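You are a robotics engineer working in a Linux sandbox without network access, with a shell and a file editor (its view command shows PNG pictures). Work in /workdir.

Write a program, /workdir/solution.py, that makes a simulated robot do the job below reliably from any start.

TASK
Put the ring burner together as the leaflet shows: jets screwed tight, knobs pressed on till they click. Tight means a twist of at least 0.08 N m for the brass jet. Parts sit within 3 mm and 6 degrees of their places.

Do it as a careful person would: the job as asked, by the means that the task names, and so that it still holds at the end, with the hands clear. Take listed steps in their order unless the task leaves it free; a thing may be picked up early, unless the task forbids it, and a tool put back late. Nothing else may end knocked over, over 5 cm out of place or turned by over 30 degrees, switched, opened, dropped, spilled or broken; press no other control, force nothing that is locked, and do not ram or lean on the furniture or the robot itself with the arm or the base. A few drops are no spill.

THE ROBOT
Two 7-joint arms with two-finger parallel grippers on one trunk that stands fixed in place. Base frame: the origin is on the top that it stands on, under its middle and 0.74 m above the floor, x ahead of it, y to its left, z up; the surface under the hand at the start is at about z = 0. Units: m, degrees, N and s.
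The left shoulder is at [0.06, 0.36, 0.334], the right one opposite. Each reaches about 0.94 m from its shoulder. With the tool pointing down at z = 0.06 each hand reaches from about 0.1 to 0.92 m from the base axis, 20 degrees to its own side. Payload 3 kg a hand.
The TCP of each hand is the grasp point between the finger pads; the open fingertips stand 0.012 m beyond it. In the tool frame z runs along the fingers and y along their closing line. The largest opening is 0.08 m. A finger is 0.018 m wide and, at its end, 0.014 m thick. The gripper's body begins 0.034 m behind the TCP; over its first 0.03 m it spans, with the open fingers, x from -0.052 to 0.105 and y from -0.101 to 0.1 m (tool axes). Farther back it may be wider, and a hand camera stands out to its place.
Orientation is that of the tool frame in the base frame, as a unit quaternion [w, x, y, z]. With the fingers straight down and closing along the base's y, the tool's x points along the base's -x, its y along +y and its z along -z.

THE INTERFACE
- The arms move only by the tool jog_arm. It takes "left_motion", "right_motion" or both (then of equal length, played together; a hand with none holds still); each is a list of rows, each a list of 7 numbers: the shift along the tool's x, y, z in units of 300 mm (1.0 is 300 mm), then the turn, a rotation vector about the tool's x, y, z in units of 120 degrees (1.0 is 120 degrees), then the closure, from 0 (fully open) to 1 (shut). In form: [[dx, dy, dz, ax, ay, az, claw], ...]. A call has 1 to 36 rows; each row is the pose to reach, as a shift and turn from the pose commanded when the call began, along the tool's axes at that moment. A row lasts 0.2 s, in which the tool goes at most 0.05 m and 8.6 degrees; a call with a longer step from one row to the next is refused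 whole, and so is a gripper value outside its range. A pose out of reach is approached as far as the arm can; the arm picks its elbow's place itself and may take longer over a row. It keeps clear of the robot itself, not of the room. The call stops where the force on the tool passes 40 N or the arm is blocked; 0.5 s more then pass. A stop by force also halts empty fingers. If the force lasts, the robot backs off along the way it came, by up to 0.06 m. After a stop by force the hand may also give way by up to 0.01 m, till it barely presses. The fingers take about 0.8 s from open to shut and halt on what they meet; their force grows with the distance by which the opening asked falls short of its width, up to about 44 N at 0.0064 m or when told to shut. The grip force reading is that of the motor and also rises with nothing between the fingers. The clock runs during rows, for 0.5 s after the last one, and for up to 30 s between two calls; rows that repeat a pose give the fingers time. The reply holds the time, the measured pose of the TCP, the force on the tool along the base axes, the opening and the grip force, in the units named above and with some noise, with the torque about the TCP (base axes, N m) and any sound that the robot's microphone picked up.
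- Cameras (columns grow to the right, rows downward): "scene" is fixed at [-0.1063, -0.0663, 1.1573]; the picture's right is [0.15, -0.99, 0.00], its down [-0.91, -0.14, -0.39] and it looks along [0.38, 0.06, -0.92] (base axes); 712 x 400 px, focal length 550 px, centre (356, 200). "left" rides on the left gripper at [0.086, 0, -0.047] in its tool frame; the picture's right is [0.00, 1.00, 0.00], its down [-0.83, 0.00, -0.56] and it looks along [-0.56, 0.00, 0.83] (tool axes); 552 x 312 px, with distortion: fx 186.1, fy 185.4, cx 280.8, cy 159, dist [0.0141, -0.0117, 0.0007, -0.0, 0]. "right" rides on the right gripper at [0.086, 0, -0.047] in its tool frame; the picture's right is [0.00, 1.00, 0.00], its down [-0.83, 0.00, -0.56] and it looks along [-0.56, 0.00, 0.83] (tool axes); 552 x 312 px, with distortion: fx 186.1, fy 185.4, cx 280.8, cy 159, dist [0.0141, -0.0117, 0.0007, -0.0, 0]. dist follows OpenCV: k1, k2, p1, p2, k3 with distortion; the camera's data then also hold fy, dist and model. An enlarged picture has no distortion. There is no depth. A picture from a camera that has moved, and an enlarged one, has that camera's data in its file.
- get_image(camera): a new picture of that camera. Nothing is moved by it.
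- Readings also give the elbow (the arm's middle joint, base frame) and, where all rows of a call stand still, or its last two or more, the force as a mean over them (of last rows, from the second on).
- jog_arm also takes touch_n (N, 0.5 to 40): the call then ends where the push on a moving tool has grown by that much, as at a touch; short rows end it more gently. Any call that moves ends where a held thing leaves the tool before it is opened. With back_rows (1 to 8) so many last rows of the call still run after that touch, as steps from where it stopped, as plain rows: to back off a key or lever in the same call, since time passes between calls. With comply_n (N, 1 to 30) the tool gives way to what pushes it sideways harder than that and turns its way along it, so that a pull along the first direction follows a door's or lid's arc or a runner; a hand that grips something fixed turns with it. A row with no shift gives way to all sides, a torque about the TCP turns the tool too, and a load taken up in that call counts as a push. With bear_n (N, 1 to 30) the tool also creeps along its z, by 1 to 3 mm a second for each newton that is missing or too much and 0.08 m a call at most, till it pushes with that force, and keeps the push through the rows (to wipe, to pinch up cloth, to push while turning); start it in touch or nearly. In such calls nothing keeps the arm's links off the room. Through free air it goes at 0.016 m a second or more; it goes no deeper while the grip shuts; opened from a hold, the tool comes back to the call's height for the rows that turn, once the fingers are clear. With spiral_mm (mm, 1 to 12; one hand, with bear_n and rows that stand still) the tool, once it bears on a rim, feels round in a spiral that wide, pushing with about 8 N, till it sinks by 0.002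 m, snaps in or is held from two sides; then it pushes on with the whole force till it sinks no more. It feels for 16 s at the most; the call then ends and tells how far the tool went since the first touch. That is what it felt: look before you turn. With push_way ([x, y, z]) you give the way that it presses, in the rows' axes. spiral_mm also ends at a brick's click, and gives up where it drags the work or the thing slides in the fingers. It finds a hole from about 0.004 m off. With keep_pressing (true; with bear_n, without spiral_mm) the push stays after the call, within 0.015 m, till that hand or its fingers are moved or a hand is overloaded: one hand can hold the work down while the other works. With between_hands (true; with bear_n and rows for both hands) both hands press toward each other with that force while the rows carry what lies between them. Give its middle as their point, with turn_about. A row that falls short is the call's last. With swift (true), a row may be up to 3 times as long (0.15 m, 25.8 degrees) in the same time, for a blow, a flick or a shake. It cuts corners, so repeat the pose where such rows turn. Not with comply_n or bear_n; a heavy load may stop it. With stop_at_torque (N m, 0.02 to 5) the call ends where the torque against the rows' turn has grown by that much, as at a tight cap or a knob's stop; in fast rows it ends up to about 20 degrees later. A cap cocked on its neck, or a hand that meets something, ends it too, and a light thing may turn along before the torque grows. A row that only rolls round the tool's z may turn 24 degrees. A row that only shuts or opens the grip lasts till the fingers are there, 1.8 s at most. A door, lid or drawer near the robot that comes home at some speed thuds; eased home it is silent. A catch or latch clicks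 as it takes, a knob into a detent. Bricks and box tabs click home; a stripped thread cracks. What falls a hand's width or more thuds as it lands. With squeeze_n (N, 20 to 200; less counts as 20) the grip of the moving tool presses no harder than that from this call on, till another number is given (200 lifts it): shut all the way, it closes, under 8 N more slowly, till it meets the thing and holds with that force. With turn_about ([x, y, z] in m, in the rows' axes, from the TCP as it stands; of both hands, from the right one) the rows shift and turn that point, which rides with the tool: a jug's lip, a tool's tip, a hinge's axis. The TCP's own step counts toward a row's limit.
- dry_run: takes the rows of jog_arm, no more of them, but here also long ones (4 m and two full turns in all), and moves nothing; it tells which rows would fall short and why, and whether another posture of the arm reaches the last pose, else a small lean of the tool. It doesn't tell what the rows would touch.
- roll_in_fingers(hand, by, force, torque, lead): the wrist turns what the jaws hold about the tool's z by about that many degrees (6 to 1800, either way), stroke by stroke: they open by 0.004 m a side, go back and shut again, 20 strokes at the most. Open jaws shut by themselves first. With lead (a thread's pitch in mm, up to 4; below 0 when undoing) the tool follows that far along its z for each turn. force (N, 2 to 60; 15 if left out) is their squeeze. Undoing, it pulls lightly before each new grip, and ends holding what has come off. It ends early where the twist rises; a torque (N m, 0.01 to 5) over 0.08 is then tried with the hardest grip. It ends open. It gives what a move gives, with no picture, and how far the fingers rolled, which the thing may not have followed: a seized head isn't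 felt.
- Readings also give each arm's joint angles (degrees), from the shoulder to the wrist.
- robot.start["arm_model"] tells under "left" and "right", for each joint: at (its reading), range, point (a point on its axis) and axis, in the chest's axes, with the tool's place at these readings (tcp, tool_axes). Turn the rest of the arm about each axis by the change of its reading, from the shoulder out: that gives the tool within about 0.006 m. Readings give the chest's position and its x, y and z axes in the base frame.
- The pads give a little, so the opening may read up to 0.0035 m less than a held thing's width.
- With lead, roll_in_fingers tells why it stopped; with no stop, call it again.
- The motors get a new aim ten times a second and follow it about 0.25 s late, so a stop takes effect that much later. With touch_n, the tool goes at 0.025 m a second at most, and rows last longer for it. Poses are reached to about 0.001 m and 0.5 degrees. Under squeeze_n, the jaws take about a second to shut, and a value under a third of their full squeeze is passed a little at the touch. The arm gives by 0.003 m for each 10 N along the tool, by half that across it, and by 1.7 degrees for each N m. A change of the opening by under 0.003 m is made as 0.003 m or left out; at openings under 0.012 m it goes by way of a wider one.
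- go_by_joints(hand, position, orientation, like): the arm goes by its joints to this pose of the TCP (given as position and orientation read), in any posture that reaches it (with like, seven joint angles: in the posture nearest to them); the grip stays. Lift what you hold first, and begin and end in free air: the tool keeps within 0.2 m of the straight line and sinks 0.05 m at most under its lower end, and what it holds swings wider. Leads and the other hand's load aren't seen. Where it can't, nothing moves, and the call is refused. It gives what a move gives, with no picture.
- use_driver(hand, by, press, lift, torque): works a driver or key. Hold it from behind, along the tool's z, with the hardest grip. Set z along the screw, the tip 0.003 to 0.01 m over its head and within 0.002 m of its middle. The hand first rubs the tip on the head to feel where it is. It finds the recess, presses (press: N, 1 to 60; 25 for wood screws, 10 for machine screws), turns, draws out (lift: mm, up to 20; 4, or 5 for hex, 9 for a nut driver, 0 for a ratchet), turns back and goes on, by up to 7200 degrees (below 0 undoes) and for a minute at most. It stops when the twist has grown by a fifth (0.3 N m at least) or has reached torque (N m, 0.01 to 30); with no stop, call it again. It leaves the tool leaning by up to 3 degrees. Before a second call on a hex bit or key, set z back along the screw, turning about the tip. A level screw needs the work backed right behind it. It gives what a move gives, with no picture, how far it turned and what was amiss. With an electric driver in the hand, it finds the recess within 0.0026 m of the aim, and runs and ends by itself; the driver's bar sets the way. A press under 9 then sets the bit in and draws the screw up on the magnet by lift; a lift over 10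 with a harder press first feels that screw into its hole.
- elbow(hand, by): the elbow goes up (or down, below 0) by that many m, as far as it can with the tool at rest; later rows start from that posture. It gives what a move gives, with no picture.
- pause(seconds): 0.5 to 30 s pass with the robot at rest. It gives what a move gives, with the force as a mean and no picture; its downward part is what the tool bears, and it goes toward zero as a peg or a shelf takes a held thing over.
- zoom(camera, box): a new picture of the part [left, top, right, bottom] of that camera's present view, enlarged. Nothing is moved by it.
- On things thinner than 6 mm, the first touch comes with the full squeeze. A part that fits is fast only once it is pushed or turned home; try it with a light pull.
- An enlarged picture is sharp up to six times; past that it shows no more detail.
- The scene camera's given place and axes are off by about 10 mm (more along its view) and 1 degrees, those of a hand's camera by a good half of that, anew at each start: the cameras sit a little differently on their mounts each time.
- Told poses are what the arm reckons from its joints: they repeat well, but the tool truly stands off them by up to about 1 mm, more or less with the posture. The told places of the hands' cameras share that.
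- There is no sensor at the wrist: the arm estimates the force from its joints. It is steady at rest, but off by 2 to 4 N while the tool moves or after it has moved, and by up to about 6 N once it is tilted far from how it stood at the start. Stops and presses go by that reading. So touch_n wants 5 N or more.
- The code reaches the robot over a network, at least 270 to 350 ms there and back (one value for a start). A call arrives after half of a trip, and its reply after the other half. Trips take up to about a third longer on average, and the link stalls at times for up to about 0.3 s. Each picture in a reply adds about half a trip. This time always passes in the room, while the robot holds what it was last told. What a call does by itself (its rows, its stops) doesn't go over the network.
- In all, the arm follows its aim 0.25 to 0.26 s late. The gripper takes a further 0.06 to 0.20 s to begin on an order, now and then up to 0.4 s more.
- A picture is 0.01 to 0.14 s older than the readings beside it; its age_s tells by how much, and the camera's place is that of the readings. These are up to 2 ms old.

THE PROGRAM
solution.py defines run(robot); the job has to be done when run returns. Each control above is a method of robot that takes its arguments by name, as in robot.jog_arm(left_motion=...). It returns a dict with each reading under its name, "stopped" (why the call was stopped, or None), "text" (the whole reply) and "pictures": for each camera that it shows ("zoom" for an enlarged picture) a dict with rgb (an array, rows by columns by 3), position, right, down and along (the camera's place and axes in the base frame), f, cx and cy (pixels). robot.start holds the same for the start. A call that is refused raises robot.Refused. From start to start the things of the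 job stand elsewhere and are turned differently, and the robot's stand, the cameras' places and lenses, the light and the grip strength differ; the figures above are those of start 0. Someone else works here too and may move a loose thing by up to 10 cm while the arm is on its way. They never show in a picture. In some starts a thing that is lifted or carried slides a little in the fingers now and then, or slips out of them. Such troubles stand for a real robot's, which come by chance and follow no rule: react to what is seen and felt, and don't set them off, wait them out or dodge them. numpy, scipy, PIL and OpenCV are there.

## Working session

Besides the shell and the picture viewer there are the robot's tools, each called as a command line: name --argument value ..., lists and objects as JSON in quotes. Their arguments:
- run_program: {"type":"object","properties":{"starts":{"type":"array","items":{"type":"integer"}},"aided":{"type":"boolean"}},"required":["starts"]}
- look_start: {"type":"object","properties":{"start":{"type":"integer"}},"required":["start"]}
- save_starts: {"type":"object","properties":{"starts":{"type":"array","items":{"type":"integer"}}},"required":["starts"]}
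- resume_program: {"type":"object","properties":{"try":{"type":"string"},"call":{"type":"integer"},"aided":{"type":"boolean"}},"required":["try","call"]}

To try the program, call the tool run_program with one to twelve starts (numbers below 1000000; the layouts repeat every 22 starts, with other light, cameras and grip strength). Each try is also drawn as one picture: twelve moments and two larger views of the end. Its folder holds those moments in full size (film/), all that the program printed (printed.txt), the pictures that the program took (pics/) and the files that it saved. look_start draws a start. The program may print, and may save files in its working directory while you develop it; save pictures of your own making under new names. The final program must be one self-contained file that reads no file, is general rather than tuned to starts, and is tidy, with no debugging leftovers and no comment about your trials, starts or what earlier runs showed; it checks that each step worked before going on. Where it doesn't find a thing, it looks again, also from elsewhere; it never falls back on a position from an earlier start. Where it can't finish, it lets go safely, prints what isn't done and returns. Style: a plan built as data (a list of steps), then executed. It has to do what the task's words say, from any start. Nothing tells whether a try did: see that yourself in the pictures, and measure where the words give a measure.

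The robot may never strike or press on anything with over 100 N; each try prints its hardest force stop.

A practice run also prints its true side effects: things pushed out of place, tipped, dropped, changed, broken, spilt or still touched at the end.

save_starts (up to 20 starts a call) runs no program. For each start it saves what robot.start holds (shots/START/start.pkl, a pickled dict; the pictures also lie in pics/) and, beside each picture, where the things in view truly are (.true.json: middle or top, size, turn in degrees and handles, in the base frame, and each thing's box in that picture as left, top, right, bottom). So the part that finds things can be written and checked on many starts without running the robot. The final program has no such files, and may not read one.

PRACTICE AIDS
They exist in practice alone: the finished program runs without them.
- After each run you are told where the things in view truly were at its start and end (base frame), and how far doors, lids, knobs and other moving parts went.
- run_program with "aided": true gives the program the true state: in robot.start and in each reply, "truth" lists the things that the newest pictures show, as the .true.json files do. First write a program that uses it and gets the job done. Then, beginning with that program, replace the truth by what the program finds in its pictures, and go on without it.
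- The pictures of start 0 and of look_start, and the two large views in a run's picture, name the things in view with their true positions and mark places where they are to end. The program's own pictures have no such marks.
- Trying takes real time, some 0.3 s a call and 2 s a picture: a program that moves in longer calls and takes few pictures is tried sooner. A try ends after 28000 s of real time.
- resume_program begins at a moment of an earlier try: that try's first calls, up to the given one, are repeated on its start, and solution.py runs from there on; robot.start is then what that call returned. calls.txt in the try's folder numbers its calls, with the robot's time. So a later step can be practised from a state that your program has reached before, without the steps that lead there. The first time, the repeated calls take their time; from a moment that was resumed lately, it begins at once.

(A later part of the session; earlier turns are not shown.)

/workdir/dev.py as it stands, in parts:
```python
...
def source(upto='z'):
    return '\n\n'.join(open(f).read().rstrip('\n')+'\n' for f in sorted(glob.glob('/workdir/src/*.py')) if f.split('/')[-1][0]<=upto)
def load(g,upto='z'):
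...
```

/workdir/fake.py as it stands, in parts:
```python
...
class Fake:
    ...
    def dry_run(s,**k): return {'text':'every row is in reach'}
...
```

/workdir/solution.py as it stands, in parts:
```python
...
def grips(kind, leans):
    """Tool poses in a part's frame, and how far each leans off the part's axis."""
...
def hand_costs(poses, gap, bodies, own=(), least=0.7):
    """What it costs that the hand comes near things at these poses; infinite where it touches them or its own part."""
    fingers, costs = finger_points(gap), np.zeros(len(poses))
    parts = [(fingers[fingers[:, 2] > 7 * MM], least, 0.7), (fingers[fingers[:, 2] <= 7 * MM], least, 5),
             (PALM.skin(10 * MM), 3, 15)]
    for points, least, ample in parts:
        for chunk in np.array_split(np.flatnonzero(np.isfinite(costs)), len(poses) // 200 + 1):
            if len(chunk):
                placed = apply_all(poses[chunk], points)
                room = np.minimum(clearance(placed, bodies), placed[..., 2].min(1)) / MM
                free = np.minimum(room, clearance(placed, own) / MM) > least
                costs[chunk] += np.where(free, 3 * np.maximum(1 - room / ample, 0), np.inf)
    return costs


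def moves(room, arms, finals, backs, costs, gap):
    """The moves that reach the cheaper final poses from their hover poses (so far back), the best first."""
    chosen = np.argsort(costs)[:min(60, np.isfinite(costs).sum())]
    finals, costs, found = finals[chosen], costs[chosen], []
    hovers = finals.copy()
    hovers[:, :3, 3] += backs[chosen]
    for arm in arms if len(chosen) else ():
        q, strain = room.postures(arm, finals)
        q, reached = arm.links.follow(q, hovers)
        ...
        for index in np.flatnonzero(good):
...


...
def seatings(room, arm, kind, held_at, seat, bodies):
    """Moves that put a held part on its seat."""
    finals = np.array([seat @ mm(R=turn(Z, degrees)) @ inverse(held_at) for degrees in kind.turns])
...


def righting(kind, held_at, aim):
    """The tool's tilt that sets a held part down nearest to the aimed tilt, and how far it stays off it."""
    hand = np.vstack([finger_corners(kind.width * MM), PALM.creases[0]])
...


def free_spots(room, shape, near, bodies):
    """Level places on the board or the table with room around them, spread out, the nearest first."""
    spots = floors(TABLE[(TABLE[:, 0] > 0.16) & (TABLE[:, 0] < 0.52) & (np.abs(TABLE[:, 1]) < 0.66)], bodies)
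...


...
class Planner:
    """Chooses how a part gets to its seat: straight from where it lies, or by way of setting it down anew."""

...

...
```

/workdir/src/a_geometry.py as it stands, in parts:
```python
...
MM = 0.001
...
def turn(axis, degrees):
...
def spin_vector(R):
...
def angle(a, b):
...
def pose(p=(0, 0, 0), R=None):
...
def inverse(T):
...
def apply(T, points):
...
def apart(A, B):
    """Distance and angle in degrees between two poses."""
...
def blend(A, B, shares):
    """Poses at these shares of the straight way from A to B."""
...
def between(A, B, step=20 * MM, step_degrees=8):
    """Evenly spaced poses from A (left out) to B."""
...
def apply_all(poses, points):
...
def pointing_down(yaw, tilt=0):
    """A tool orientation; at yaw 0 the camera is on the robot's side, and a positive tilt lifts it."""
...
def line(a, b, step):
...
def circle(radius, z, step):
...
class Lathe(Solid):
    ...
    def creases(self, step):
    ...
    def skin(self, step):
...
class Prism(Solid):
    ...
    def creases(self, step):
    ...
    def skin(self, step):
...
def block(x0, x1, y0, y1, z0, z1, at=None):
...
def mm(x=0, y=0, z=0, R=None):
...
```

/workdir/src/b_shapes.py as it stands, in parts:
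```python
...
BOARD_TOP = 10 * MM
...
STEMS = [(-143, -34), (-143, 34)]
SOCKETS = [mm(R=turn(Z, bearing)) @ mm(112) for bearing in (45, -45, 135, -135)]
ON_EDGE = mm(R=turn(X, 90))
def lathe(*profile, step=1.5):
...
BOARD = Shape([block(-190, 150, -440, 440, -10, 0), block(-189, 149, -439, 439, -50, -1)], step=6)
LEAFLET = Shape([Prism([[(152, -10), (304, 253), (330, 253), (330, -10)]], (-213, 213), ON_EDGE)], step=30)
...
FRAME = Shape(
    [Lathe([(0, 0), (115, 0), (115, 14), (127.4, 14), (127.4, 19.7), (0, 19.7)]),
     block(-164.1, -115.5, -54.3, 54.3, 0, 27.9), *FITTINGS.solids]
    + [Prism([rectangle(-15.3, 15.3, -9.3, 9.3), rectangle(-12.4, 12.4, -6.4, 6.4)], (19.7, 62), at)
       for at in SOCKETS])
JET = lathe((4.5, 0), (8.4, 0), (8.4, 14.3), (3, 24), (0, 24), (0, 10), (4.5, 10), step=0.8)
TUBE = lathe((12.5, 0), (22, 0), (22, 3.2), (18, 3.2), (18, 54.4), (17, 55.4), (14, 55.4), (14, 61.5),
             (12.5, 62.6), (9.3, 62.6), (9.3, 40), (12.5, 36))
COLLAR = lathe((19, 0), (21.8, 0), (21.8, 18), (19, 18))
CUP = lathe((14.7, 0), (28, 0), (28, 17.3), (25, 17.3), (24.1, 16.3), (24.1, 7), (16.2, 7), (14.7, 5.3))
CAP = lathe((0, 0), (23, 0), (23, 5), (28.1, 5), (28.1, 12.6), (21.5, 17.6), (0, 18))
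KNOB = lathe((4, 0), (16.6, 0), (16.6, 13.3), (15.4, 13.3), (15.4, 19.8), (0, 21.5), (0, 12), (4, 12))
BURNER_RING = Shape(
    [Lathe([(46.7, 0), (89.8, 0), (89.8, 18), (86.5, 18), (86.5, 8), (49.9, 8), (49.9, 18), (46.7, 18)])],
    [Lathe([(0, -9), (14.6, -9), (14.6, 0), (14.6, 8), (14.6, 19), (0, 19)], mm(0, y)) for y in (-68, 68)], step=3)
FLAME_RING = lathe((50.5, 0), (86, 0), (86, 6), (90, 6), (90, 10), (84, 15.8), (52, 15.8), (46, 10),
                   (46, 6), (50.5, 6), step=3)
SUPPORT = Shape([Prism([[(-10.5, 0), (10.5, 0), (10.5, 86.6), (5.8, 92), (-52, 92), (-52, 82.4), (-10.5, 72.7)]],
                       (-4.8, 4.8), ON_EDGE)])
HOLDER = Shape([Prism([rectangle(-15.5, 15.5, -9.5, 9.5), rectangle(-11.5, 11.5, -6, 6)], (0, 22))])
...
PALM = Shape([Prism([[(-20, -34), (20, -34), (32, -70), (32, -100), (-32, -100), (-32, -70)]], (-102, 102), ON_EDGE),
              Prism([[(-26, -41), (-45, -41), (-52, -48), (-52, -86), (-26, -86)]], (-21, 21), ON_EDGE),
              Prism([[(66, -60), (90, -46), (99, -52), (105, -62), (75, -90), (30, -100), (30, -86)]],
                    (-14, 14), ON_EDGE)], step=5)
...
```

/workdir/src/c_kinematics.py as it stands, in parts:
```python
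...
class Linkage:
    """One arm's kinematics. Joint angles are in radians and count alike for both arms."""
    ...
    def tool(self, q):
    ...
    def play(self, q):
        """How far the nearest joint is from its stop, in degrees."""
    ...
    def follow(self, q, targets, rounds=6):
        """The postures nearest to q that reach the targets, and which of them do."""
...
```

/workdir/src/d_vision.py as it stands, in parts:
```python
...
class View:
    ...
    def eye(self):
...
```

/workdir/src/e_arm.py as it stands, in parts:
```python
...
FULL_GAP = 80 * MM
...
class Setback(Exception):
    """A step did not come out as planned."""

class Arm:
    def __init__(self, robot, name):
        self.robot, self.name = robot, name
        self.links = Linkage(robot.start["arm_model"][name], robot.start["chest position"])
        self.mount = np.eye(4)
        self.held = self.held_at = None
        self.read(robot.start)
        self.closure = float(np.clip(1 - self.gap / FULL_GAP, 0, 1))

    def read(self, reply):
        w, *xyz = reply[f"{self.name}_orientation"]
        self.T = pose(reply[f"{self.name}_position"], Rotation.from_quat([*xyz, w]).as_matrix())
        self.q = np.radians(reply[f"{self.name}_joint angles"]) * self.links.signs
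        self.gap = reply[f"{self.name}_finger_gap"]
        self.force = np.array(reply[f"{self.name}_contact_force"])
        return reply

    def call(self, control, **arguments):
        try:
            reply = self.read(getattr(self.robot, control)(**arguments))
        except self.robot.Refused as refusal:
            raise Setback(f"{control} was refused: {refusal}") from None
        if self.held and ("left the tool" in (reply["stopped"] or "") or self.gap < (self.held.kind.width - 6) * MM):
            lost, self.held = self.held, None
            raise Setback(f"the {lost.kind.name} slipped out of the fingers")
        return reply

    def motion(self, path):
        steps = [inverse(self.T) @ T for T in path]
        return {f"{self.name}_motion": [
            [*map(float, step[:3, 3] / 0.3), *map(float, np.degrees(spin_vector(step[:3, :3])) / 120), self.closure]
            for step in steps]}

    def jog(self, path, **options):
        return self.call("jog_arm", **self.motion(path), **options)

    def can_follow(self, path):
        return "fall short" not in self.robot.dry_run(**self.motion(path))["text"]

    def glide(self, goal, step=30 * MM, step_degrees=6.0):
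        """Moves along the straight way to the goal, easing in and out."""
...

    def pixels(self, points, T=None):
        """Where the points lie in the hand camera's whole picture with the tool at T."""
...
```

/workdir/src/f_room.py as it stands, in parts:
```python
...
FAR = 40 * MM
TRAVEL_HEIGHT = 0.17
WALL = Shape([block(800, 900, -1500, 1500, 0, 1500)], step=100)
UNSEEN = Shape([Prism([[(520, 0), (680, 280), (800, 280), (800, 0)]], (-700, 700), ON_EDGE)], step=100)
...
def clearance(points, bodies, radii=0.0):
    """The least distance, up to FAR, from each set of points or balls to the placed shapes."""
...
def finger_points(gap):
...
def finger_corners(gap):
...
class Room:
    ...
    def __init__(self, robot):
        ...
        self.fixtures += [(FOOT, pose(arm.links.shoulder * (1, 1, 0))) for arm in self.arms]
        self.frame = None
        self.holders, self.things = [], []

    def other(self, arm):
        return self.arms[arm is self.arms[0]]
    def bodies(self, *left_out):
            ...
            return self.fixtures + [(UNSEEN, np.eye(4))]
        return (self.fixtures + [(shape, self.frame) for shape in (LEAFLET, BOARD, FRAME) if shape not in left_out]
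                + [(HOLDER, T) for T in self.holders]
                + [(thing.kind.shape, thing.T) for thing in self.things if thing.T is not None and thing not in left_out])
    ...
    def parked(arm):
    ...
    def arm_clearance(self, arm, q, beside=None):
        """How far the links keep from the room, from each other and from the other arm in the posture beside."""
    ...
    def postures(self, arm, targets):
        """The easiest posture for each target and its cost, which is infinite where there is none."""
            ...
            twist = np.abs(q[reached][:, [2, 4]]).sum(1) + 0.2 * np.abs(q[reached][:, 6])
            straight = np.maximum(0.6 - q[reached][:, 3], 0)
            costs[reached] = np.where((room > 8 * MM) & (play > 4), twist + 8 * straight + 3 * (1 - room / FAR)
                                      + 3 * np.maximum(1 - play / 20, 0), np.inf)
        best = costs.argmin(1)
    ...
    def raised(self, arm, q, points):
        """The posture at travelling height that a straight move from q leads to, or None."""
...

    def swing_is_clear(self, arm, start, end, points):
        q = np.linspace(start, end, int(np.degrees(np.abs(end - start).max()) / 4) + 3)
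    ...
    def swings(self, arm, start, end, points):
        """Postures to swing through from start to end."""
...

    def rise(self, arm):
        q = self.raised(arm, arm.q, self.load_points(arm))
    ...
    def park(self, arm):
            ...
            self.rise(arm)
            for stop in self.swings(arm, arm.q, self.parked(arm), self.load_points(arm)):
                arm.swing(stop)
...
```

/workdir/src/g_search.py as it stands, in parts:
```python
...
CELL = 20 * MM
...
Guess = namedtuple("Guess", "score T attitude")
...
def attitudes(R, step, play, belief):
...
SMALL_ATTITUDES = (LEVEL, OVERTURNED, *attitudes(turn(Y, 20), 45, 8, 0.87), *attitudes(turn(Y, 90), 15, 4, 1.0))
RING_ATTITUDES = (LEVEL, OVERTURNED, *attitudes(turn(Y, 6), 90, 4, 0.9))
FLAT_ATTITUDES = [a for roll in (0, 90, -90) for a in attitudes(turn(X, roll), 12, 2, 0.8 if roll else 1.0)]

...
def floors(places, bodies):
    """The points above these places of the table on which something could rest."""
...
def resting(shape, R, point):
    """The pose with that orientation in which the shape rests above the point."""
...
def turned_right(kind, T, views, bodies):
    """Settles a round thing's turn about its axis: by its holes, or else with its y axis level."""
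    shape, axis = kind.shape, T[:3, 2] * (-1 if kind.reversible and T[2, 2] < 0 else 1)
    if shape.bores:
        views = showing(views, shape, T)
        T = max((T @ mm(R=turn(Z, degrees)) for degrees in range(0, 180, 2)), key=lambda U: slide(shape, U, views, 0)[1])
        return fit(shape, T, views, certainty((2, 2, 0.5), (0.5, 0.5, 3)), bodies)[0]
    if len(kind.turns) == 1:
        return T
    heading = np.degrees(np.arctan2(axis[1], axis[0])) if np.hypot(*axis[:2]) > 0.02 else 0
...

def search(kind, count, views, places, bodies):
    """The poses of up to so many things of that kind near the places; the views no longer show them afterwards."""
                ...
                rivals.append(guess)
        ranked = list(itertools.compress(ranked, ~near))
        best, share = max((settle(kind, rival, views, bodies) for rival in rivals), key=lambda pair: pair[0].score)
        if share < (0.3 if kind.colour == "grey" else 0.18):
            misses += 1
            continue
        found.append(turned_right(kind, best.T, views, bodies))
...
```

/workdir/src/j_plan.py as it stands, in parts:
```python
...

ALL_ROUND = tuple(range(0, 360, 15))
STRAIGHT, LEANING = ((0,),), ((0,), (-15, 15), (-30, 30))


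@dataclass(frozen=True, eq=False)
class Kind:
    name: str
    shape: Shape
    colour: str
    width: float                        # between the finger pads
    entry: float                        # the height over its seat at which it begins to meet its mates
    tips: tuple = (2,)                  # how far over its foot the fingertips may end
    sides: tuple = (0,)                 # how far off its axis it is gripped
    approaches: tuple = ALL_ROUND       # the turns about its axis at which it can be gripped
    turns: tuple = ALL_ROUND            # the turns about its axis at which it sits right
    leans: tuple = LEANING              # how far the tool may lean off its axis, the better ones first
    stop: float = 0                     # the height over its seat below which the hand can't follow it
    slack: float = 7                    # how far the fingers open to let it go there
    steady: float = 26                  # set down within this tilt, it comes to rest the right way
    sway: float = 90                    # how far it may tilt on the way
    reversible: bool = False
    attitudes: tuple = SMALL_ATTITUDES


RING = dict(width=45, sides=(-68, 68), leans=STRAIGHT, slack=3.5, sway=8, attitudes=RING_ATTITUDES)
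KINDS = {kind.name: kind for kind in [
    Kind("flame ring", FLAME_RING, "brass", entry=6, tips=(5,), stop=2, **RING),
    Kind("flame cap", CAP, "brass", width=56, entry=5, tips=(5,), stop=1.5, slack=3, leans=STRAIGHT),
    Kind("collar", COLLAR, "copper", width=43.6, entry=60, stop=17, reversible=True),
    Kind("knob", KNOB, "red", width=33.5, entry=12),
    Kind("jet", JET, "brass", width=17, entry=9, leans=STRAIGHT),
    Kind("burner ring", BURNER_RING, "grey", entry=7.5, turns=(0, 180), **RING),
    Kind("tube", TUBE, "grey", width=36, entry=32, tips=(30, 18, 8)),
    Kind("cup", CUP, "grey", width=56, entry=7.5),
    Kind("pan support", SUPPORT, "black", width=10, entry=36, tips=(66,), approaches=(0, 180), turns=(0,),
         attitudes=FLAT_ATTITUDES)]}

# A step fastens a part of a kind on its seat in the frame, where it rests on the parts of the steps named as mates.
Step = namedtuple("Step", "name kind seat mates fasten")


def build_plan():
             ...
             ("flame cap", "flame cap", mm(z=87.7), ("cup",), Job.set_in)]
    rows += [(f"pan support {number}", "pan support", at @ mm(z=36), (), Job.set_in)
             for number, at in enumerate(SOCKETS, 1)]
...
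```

View /workdir/tmp/v.png

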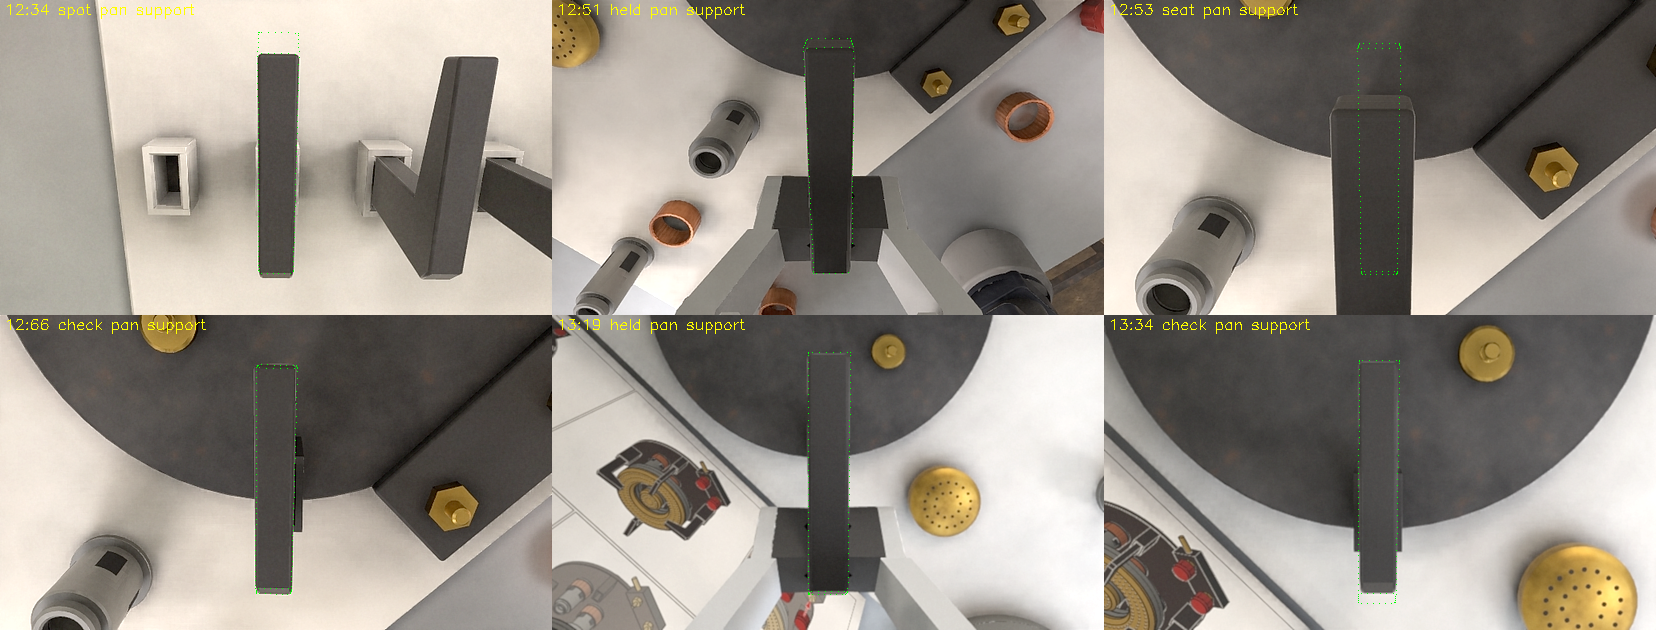

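```bash
cd /workdir; cat > ed.py <<'E'
def sub(f,a,b):
    f='/workdir/src/'+f+'.py' if '.' not in f else f
    s=open(f).read(); assert s.count(a)==1,(f,a,s.count(a)); open(f,'w').write(s.replace(a,b))
def cut(f,a,b,new):
    """replace from a up to (not including) b; b None = to the end"""
    f='/workdir/src/'+f+'.py' if '.' not in f else f
    s=open(f).read(); assert s.count(a)==1,(f,a,s.count(a)); i=s.index(a); j=len(s) if b is None else s.index(b,i+1); open(f,'w').write(s[:i]+new+s[j:])
E
python - <<'E'
from ed import *
cut('b_shapes','JET = ','TUBE = ','''JET = lathe((4.5, 0), (8.35, 0), (8.35, 11.6), (8.35, 15.4), (3, 23.9), (0.7, 23.9), (0.7, 10), (4.5, 10), step=0.8)
''')
sub('b_shapes','mm(112) for','mm(112.4) for')
cut('e_arm','class Arm:','    def pixels','''class Arm:
    """T is the tool's measured pose, aim its commanded one, and held_at the held part's pose in the tool's frame."""

    def __init__(self, robot, name):
        self.robot, self.name = robot, name
        self.links = Linkage(robot.start["arm_model"][name], robot.start["chest position"])
        self.mount = np.eye(4)
        self.held = self.held_at = None
        self.read(robot.start)
        self.closure = float(np.clip(1 - self.gap / FULL_GAP, 0, 1))

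    def read(self, reply):
        w, *xyz = reply[f"{self.name}_orientation"]
        self.T = self.aim = pose(reply[f"{self.name}_position"], Rotation.from_quat([*xyz, w]).as_matrix())
        self.q = np.radians(reply[f"{self.name}_joint angles"]) * self.links.signs
        self.gap = reply[f"{self.name}_finger_gap"]
        self.force = np.array(reply[f"{self.name}_contact_force"])

    def call(self, control, goal=None, **arguments):
        """Runs a control that should end at the goal, and watches over the held part."""
        gap = self.gap
        try:
            reply = getattr(self.robot, control)(**arguments)
        except self.robot.Refused as refusal:
            raise Refusal(f"{control} was refused: {refusal}") from None
        self.read(reply)
        if goal is not None and not reply["stopped"] and self.is_at(goal):
            self.aim = goal
        if self.held and ("left the tool" in (reply["stopped"] or "") or self.gap < gap - 6 * MM):
            lost, self.held = self.held, None
            raise Setback(f"the {lost.kind.name} slipped out of the fingers")
        return reply

    def is_at(self, goal):
        distance, degrees = apart(self.T, goal)
        return distance < 5 * MM and degrees < 3

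    def require(self, goal, reply):
        if self.aim is not goal:
            raise Setback(f"the {self.name} arm did not arrive ({(reply['stopped'] or 'out of reach').split(' (the')[0]})")

    def motion(self, path):
        steps = [inverse(self.aim) @ T for T in path]
        return {f"{self.name}_motion": [
            [*map(float, step[:3, 3] / 0.3), *map(float, np.degrees(spin_vector(step[:3, :3])) / 120), self.closure]
            for step in steps]}

    def jog(self, path, **options):
        return self.call("jog_arm", None if "bear_n" in options else path[-1], **self.motion(path), **options)

    def can_reach(self, goal):
        return "fall short" not in self.robot.dry_run(**self.motion(between(self.aim, goal)))["text"]

    def glide(self, goal, step=30 * MM, step_degrees=5.0):
        """Moves along the straight way to the goal, easing in and out."""
        distance, degrees = apart(self.aim, goal)
        count = int(np.ceil(1.5 * max(distance / step, degrees / step_degrees, 0.1)))
        path = blend(self.aim, goal, (1 - np.cos(np.pi * np.arange(1, count + 1) / count)) / 2)
        for first in range(0, count, 36):
            self.require(path[first:first + 36][-1], self.jog(path[first:first + 36]))

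    def creep(self, goal, step=5 * MM):
        """Moves slowly to the goal and stops at a touch; tells whether it got there."""
        self.jog(between(self.aim, goal, step, 2)[:36], touch_n=10)
        return apart(self.T, goal)[0] < 3 * MM

    def trim(self, goal):
        """Makes up for the sag under a load."""
        for _ in range(2):
            distance, degrees = apart(self.T, goal)
            if distance > 0.9 * MM or degrees > 0.5:
                self.jog(blend(self.aim, goal @ inverse(self.T) @ self.aim, [0.8]))

    def bear(self, way, force, seconds, **options):
        """Pushes along a direction of the room with that force, for so long."""
        return self.jog([self.aim] * min(36, int(seconds / 0.2) + 1), bear_n=force,
                        push_way=(way @ self.aim[:3, :3]).tolist(), **options)

    def swing(self, q):
        """Moves straight in the joints' space into the posture q, in legs that keep the tool near a straight line."""
        poses = self.links.tool(np.linspace(self.q, q, 9))
        goal, way = poses[-1], poses[:, :3, 3]
        bulge = np.linalg.norm(way - np.linspace(way[0], way[-1], 9), axis=1).max()
        if bulge < 0.17 and way[:, 2].min() > way[[0, -1], 2].min() - 0.035:
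            *xyz, w = map(float, Rotation.from_matrix(goal[:3, :3]).as_quat())
            try:
                return self.require(goal, self.call(
                    "go_by_joints", goal, hand=self.name, position=goal[:3, 3].tolist(), orientation=[w, *xyz],
                    like=np.degrees(q * self.links.signs).tolist()))
            except Refusal:
                if np.abs(q - self.q).max() < 0.25:
                    return self.glide(goal, 15 * MM)
        self.swing((self.q + q) / 2)
        self.swing(q)

    def set_gap(self, gap):
        self.closure = float(np.clip(1 - gap / FULL_GAP, 0, 1))
        self.jog([self.aim])

''')
sub('e_arm','''class Arm:''','''class Refusal(Setback):
    """The robot refused a call and did not move."""


class Arm:''')
sub('e_arm','''        steps = [inverse(self.aim) @ T for T in path]
''','''        steps = [np.eye(4) if T is self.aim else inverse(self.aim) @ T for T in path]
''')
sub('f_room','block(800, 900,','block(705, 900,')
sub('f_room','''        self.holders, self.things = [], []
''','''        self.holders, self.things = [], []
        self.shunned = []
''')
sub('f_room','''            straight = np.maximum(0.6 - q[reached][:, 3], 0)
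            costs[reached] = np.where((room > 8 * MM) & (play > 4), twist + 8 * straight + 3 * (1 - room / FAR)
                                      + 3 * np.maximum(1 - play / 20, 0), np.inf)''','''            stretch = np.maximum(1.5 - q[reached][:, 3], 0)
            costs[reached] = np.where((room > 8 * MM) & (play > 4) & (stretch < 0.7), twist + 8 * stretch
                                      + 3 * (1 - room / FAR) + 3 * np.maximum(1 - play / 20, 0), np.inf)''')
cut('f_room','    def swing_is_clear','    def rise','''    def leeway(self, arm, q, points):
        """How far the arm and the points that ride on its tool keep from everything, and the tool's tilt."""
        poses = arm.links.tool(q)
        hand = apply_all(poses, points)
        return (np.min([self.arm_clearance(arm, q, self.other(arm).q), clearance(hand, self.bodies()),
                        hand[..., 2].min(1) - TRAVEL_HEIGHT + 45 * MM], axis=0),
                np.degrees(np.arccos(np.clip(-poses[:, 2, 2], -1, 1))))

    def route(self, arm, start, end, points):
        """Postures to swing through from start to end."""
        ends, points = np.array([start, end]), points[::3]
        spare, tilts = self.leeway(arm, ends, points)
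        steepest = tilts.max() + (arm.held.kind.sway if arm.held else 45)

        def free(q):
            room, tilt = self.leeway(arm, q, points)
            needed = (spare - 3 * MM + 15 * MM * np.abs(q[:, None] - ends).max(2)).min(1)
            return (room > np.minimum(needed, 20 * MM)) & (tilt < steepest) & (arm.links.play(q) > 1)

        def linked(a, b):
            return free(np.linspace(a, b, int(np.degrees(np.abs(b - a).max()) / 4) + 3)[1:-1]).all()

        if linked(start, end):
            return [end]
        chance = np.random.default_rng(len(self.shunned))
        stops = start + (end - start) * np.clip(chance.uniform(-0.1, 1.1, (400, 1)) + chance.normal(0, 0.15, (400, 7)), 0, 1)
        stops[:, 1:6] += chance.uniform(0, 1.2, (400, 1)).clip(0, 1) * (self.parked(arm) - stops)[:, 1:6]
        stops += chance.normal(0, 0.2, (400, 3)) @ [(1, 0, 0, 0, 0, 0, 1), (0, 1, 0, -1, 0, 0, 0), (0, 0, 0, 1, 0, -1, 0)]
        stops = stops[free(stops)]
        firsts, lasts = [], []
        for stop in stops[np.argsort(np.linalg.norm(stops[:, None] - ends, axis=2).sum(1))][::2][:120]:
            first, last = linked(start, stop), linked(stop, end)
            if first and last:
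                return [stop, end]
            firsts, lasts = firsts + [stop] * first.item(), lasts + [stop] * last.item()
        for a, b in itertools.product(firsts[::3][:12], lasts[::3][:12]):
            if linked(a, b):
                return [a, b, end]
        raise Setback(f"the {arm.name} arm finds no clear way")

''')
s=open('src/f_room.py').read().replace('self.swings(','self.route('); open('src/f_room.py','w').write(s)

sub('g_search','''attitudes(turn(X, roll), 12, 2, 0.8 if roll else 1.0)]''','''attitudes(turn(X, roll), 12, 2 if roll else 0.4, 0.8 if roll else 1)]''')
sub('g_search','def search(kind, count, views, places, bodies):','def search(kind, count, views, places, bodies, expected=None):')
sub('g_search','''        ranked = list(itertools.compress(ranked, ~near))
''','''        ranked = list(itertools.compress(ranked, ~near))
        if expected is not None and np.linalg.norm(apply(expected, shape.middle) - middles[0]) < 2 * CELL:
            nearest = min(kind.attitudes, key=lambda attitude: angle(attitude.R[:, 2], expected[:3, 2]))
            rivals.append(Guess(0, expected, nearest._replace(belief=1.1 * nearest.belief)))
''')
sub('g_search','''    if shape.bores:
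        views''','''    if shape.bores and views:
        views''')
sub('g_search','''    if len(kind.turns) == 1:
        return T''','''    if len(kind.turns) <= 2:
        return T''')
E
cat > src/h_moves.py <<'E'
# ---------------------------------------------------------------- choosing grips and ways

HOVER = 55 * MM
TABLE = np.stack(np.meshgrid(np.arange(0.04, 0.72, CELL), np.arange(-0.84, 0.76, CELL)), -1).reshape(-1, 2)
ANY_LEAN = [lean for lean in range(-175, 181, 5) if abs(lean) <= 70 or lean % 15 == 0]
UPRIGHT, LYING = 0, 90
# The tool comes to the hover pose in the posture q and goes on to the final pose with its fingers at the gap.
Move = namedtuple("Move", "cost arm q hover final gap width")


def grip_poses(grip):
    """Tool poses in a part's frame, and what each costs."""
    found = [(mm(R=turn(Z, degrees))
              @ mm(0, side, tip + 6 * abs(np.cos(np.radians(lean))) + 9 * abs(np.sin(np.radians(lean))),
                   turn(Y, 180 + lean)) @ mm(z=-6), abs(lean) / 15 + 1.5 * grip.tips.index(tip))
             for lean, tip, side, degrees in itertools.product(grip.leans, grip.tips, grip.sides, grip.approaches)]
    return map(np.array, zip(*found))


def raised_by(poses, heights):
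    poses = poses.copy()
    poses[:, 2, 3] += heights
    return poses


def hand_costs(poses, gap, bodies, own=(), least=0.7):
    """What it costs that the hand comes near things at these poses; infinite where it touches them or its own part."""
    fingers, costs = finger_points(gap), np.zeros(len(poses))
    tips = fingers[:, 2] > 7 * MM
    for points, needed, ample in (fingers[tips], least, 0.7), (PALM.skin(10 * MM), 3, 15), (fingers[~tips], least, 5):
        for chunk in np.array_split(np.flatnonzero(np.isfinite(costs)), len(poses) // 200 + 1):
            if len(chunk):
                placed = apply_all(poses[chunk], points)
                room = np.minimum(clearance(placed, bodies), placed[..., 2].min(1)) / MM
                free = np.minimum(room, clearance(placed, own) / MM) > needed
                costs[chunk] += np.where(free, 3 * np.maximum(1 - room / ample, 0), np.inf)
    return costs


def moves(room, arms, finals, backs, costs, gap, width):
    """The moves that reach the cheaper final poses from their hover poses (so far back), the best first."""
    chosen = np.argsort(costs)[:min(72, np.isfinite(costs).sum())]
    finals, costs, found = finals[chosen], costs[chosen], []
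    hovers = finals.copy()
    hovers[:, :3, 3] += backs[chosen]
    for arm in arms if len(chosen) else ():
        q, strain = room.postures(arm, finals)
        q, reached = arm.links.follow(q, hovers)
        good = np.isfinite(strain) & reached & (arm.links.play(q) > 4) & (room.arm_clearance(arm, q) > 8 * MM)
        for index in np.flatnonzero(good):
            way = np.abs(q[index] - arm.q).max()
            misses = [apart(move.final, finals[index]) for move in room.shunned if move.arm is arm]
            cost = costs[index] + strain[index] + min(2.0, 3 * way) + 0.15 * way
            cost += 6 * sum(distance < 25 * MM and degrees < 20 for distance, degrees in misses)
            found.append(Move(cost, arm, q[index], hovers[index], finals[index], gap, width))
    return sorted(found, key=lambda move: move.cost)


def picks(room, kind, T, grip, bodies, price=lambda held_at: 0.0):
    """Moves that bring the open fingers round a part at T; the price of a hold says how well it serves later."""
    poses, costs = grip_poses(grip)
    finals = T @ poses
    possible = (finals[:, 2, 2] < -0.5) & (np.abs(finals[:, 2, 1]) < (0.45 if abs(T[2, 2]) > 0.7 else 0.15))
    finals, costs = finals[possible], costs[possible] + 4 * np.abs(finals[possible, 2, 1])
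    lifts = np.array([0, 1.5, 3, 4.5][:2 if T[2, 2] > 0.99 else 4])
    finals = np.vstack([raised_by(finals, lift * MM) for lift in lifts])
    costs = (costs + lifts[:, None]).ravel() + [price(inverse(final) @ T) for final in finals]
    usable = np.isfinite(costs)
    for margin, extra in (5, 0), (2.5, 2):
        gap = (grip.width + 2 * margin) * MM
        total = costs[usable] + extra + hand_costs(finals[usable], gap, bodies, [(kind.shape, T)])
        yield from moves(room, room.arms, finals[usable], -HOVER * finals[usable, :3, 2], total, gap, grip.width * MM)


def seatings(room, arm, kind, held_at, width, seat, bodies):
    """Moves that put a held part on its seat."""
    if angle(held_at[:3, 2], -Z) > max(abs(lean) for grip in kind.grips for lean in grip.leans) + 5:
        return []
    finals = np.array([seat @ mm(R=turn(Z, degrees)) @ inverse(held_at) for degrees in kind.turns])
    gap, backs = width + kind.slack * MM, np.tile((kind.entry + 22) * MM * Z, (len(finals), 1))
    costs = hand_costs(raised_by(finals, kind.stop * MM), gap, bodies, least=-1.2)
    return moves(room, [arm], finals, backs, costs, gap, width)


def righting(kind, held_at, aim):
    """The tool's tilt that sets a held part down nearest to the aimed tilt, and how far it stays off it."""
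    hand = np.vstack([finger_corners(0), PALM.creases[0]])
    tilts = np.arange(-55, 56, 2.5)
    ups = np.c_[np.sin(np.radians(tilts)), np.zeros(len(tilts)), -np.cos(np.radians(tilts))]
    needed = np.where(hand[:, 2] > 0, 0.8 * MM, 6 * MM)
    free = (ups @ hand.T - needed).min(1) > (ups @ apply(held_at, kind.shape.creases[0][::5]).T).min(1)
    misses = np.where(free, np.abs(np.degrees(np.arccos(np.clip(ups @ held_at[:3, 2], -1, 1))) - aim), np.inf)
    return tilts[misses.argmin()], misses.min()


def free_spots(room, shape, near, bodies):
    """Level places on the board or the table with room around them, spread out, the nearest first."""
    spots = floors(TABLE[(TABLE[:, 0] > 0.16) & (TABLE[:, 0] < 0.52) & (np.abs(TABLE[:, 1]) < 0.66)], bodies)
    spots = spots[spots[:, 2] < BOARD_TOP + 2 * MM]
    ring = circle(shape.radius + 10 * MM, 0, 10 * MM)[0]
    under = clearance((spots[:, None] + ring - 2 * MM * Z)[..., None, :], [(BOARD, room.board)]) < 0
    level = under.all(1) | (spots[:, 2] < 2 * MM) & ~under.any(1)
    around = np.vstack([circle(radius * shape.radius, z * MM, 10 * MM)[0] for z in (15, 60) for radius in (0.1, 0.5, 1)])
    others = [body for body in bodies if body[0] is not BOARD]
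    chosen = []
    for spot in sorted(spots[level & (clearance(spots[:, None] + around, others) > 22 * MM)],
                       key=lambda spot: np.linalg.norm(spot - near)):
        if len(chosen) < 14 and all(np.linalg.norm(spot - other) > 35 * MM + 5 * MM * len(chosen) for other in chosen):
            chosen.append(spot)
    return chosen


def set_downs(room, arm, kind, held_at, width, tilt, spots, bodies):
    """Moves that put a held part down on one of the spots, with the tool at that tilt."""
    if not spots:
        return []
    finals = np.array([resting(kind.shape, pointing_down(yaw, tilt) @ held_at[:3, :3], spot) @ inverse(held_at)
                       for spot in spots for yaw in range(0, 360, 20)])
    gap = width + 10 * MM
    costs = hand_costs(finals, gap, bodies) + 0.1 * (np.arange(len(finals)) // 18)
    return moves(room, [arm], finals, np.tile(30 * MM * Z, (len(finals), 1)), costs, gap, width)


def come_to_rest(kind, T, aim):
    """The pose that a part takes when it is let go at T, close to the aimed tilt."""
    R = swing(T[:3, 2], Z if aim == UPRIGHT else T[:3, 2] * (1, 1, 0)) @ T[:3, :3]
    ground = np.r_[apply(T, kind.shape.middle)[:2], apply(T, kind.shape.creases[0])[:, 2].min()]
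    return turned_right(kind, resting(kind.shape, R, ground), [], [])


class Planner:
    """Chooses how a part gets to its seat: straight from where it lies, or by way of setting it down anew."""

    def __init__(self, room, kind, seat, bodies):
        self.room, self.kind, self.seat, self.bodies = room, kind, seat, bodies

    def open_above(self, move):
        points = np.vstack([PALM.skin(10 * MM), finger_points(move.gap)[::2]])
        return self.room.raised(move.arm, move.q, points) is not None

    def seatings(self, arm, held_at, width):
        return seatings(self.room, arm, self.kind, held_at, width, self.seat, self.bodies)

    def direct(self, T):
        """The best move that takes the part at T in a hold in which it can be seated."""
        best, onward = None, {}
        for rank, grip in enumerate(self.kind.grips):
            if best and best.cost < 7 + 3 * rank:
                break
            for move in itertools.islice(picks(self.room, self.kind, T, grip, self.bodies), 60):
                if best and move.cost + 2 * rank > best.cost - min(onward.values()):
                    break
                held_at = inverse(move.final) @ T
                key = (move.arm, *held_at[:3, 2:].round(3).ravel(), *held_at[:3, 0].round(1) * (len(self.kind.turns) < 3))
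                if key not in onward:
                    onward[key] = min((seating.cost / 2 for seating in self.seatings(move.arm, held_at, move.width)),
                                      default=np.inf)
                cost = move.cost + 2 * rank + onward[key]
                if cost < (best.cost if best else np.inf) and self.open_above(move):
                    best = move._replace(cost=cost)
        return best

    def righting_picks(self, T, aim):
        """Moves that take the part at T in a hold in which it can be set down at the aimed tilt."""

        def price(held_at):
            miss = righting(self.kind, held_at, aim)[1]
            return miss / 5 if miss < self.kind.steady - 4 else np.inf

        grip = self.kind.grips[0]._replace(leans=ANY_LEAN if self.kind.sway > 45 else (0,))
        return filter(self.open_above, picks(self.room, self.kind, T, grip, self.bodies, price))

    def put_down(self, arm, held_at, width, aim, near, anyhow=False):
        """The best move that sets the part down at the aimed tilt, such that it can be taken on from there."""
        tilt, miss = righting(self.kind, held_at, aim)
        if miss > self.kind.steady and not anyhow:
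            return None
        spots = free_spots(self.room, self.kind.shape, near, self.bodies)
        for move in set_downs(self.room, arm, self.kind, held_at, width, tilt, spots, self.bodies)[:36:4]:
            T = come_to_rest(self.kind, move.final @ held_at, aim)
            if self.open_above(move) and (anyhow or (self.direct(T) if aim == UPRIGHT
                                                     else next(self.righting_picks(T, UPRIGHT), None))):
                return move
        return None

    def indirect(self, T):
        """The best move that takes the part at T so that it can be set down in a handier way."""
        for aim in (UPRIGHT, LYING) if self.kind.sway > 45 else (UPRIGHT,):
            options = list(itertools.islice(self.righting_picks(T, aim), 12))
            for move in options[::4] + [move for move in options if move.arm is not options[0].arm][:1]:
                if self.put_down(move.arm, inverse(move.final) @ T, move.width, aim, T[:3, 3]):
                    return move._replace(cost=move.cost + 10 + aim)
        return None
E
python - <<'E'
from ed import *
cut('j_plan','ALL_ROUND = ','# A step fastens','''ALL_ROUND = tuple(range(0, 360, 15))
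# A family of grips: the width between the pads, how far over the part's foot the fingertips may end, how far the
# tool may lean off the part's axis, the turns about that axis at which it may come, and how far off the axis.
Grip = namedtuple("Grip", "width tips leans approaches sides", defaults=((0,), ALL_ROUND, (0,)))


def leaning(width, tips, approaches=ALL_ROUND):
    return tuple(Grip(width, tips, leans, approaches) for leans in ((0,), (-15, 15), (-30, 30)))


@dataclass(frozen=True, eq=False)
class Kind:
    name: str
    shape: Shape
    colour: str
    grips: tuple                        # the better ones first
    entry: float                        # the height over its seat at which it begins to meet its mates
    turns: tuple = ALL_ROUND            # the turns about its axis at which it sits right
    stop: float = 0                     # the height over its seat below which the hand can't follow it
    slack: float = 7                    # how far the fingers open to let it go there
    steady: float = 26                  # set down within this tilt, it comes to rest the right way
    sway: float = 60                    # how far it may tilt on the way
    reversible: bool = False
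    attitudes: tuple = SMALL_ATTITUDES


RING = dict(grips=(Grip(45, (5,), sides=(-68, 68)),), slack=3.5, sway=8, attitudes=RING_ATTITUDES)
KINDS = {kind.name: kind for kind in [
    Kind("flame ring", FLAME_RING, "brass", entry=6, stop=2, **RING),
    Kind("flame cap", CAP, "brass", (Grip(56, (5.5,)),), entry=5, stop=1.5, slack=3),
    Kind("collar", COLLAR, "copper", leaning(43.6, (2,)), entry=60, stop=17, reversible=True),
    Kind("knob", KNOB, "red", leaning(33.5, (2,)), entry=12),
    Kind("jet", JET, "brass", (Grip(17, (2,)),), entry=8.5),
    Kind("burner ring", BURNER_RING, "grey", entry=7.5, turns=(0, 180), **RING),
    Kind("tube", TUBE, "grey", leaning(36, (30, 18, 8)), entry=32),
    Kind("cup", CUP, "grey", leaning(56, (2,)), entry=7.5),
    Kind("pan support", SUPPORT, "black", (*leaning(10, (66,), (180,)), Grip(10, (66,), (0, -15, 15), (0,)),
                                           Grip(21, (36,), (-65, -55, -45, 45, 55, 65), (90, 270))),
         entry=27, turns=(0,), attitudes=FLAT_ATTITUDES)]}

''')
sub('j_plan','at @ mm(z=36)','at @ mm(z=35)')
sub('f_room','self.frame = None','self.board = self.frame = None')
sub('f_room','''[(shape, self.frame) for shape in (LEAFLET, BOARD, FRAME) if shape not in left_out]
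                + [(HOLDER''','''[(LEAFLET, self.board), (BOARD, self.board)] + [(FRAME, self.frame)][FRAME in left_out:]
                + [(HOLDER''')
E
python - <<'E'
import dev; dev.load(globals(),'h')
print((mm(R=turn(Z,180))@mm(0,0,78,turn(Y,180)))[:3,0], 'tool x (camera side) in the support frame for approach 180')
E
```

```text
[ 1. -0. -0.] tool x (camera side) in the support frame for approach 180
```

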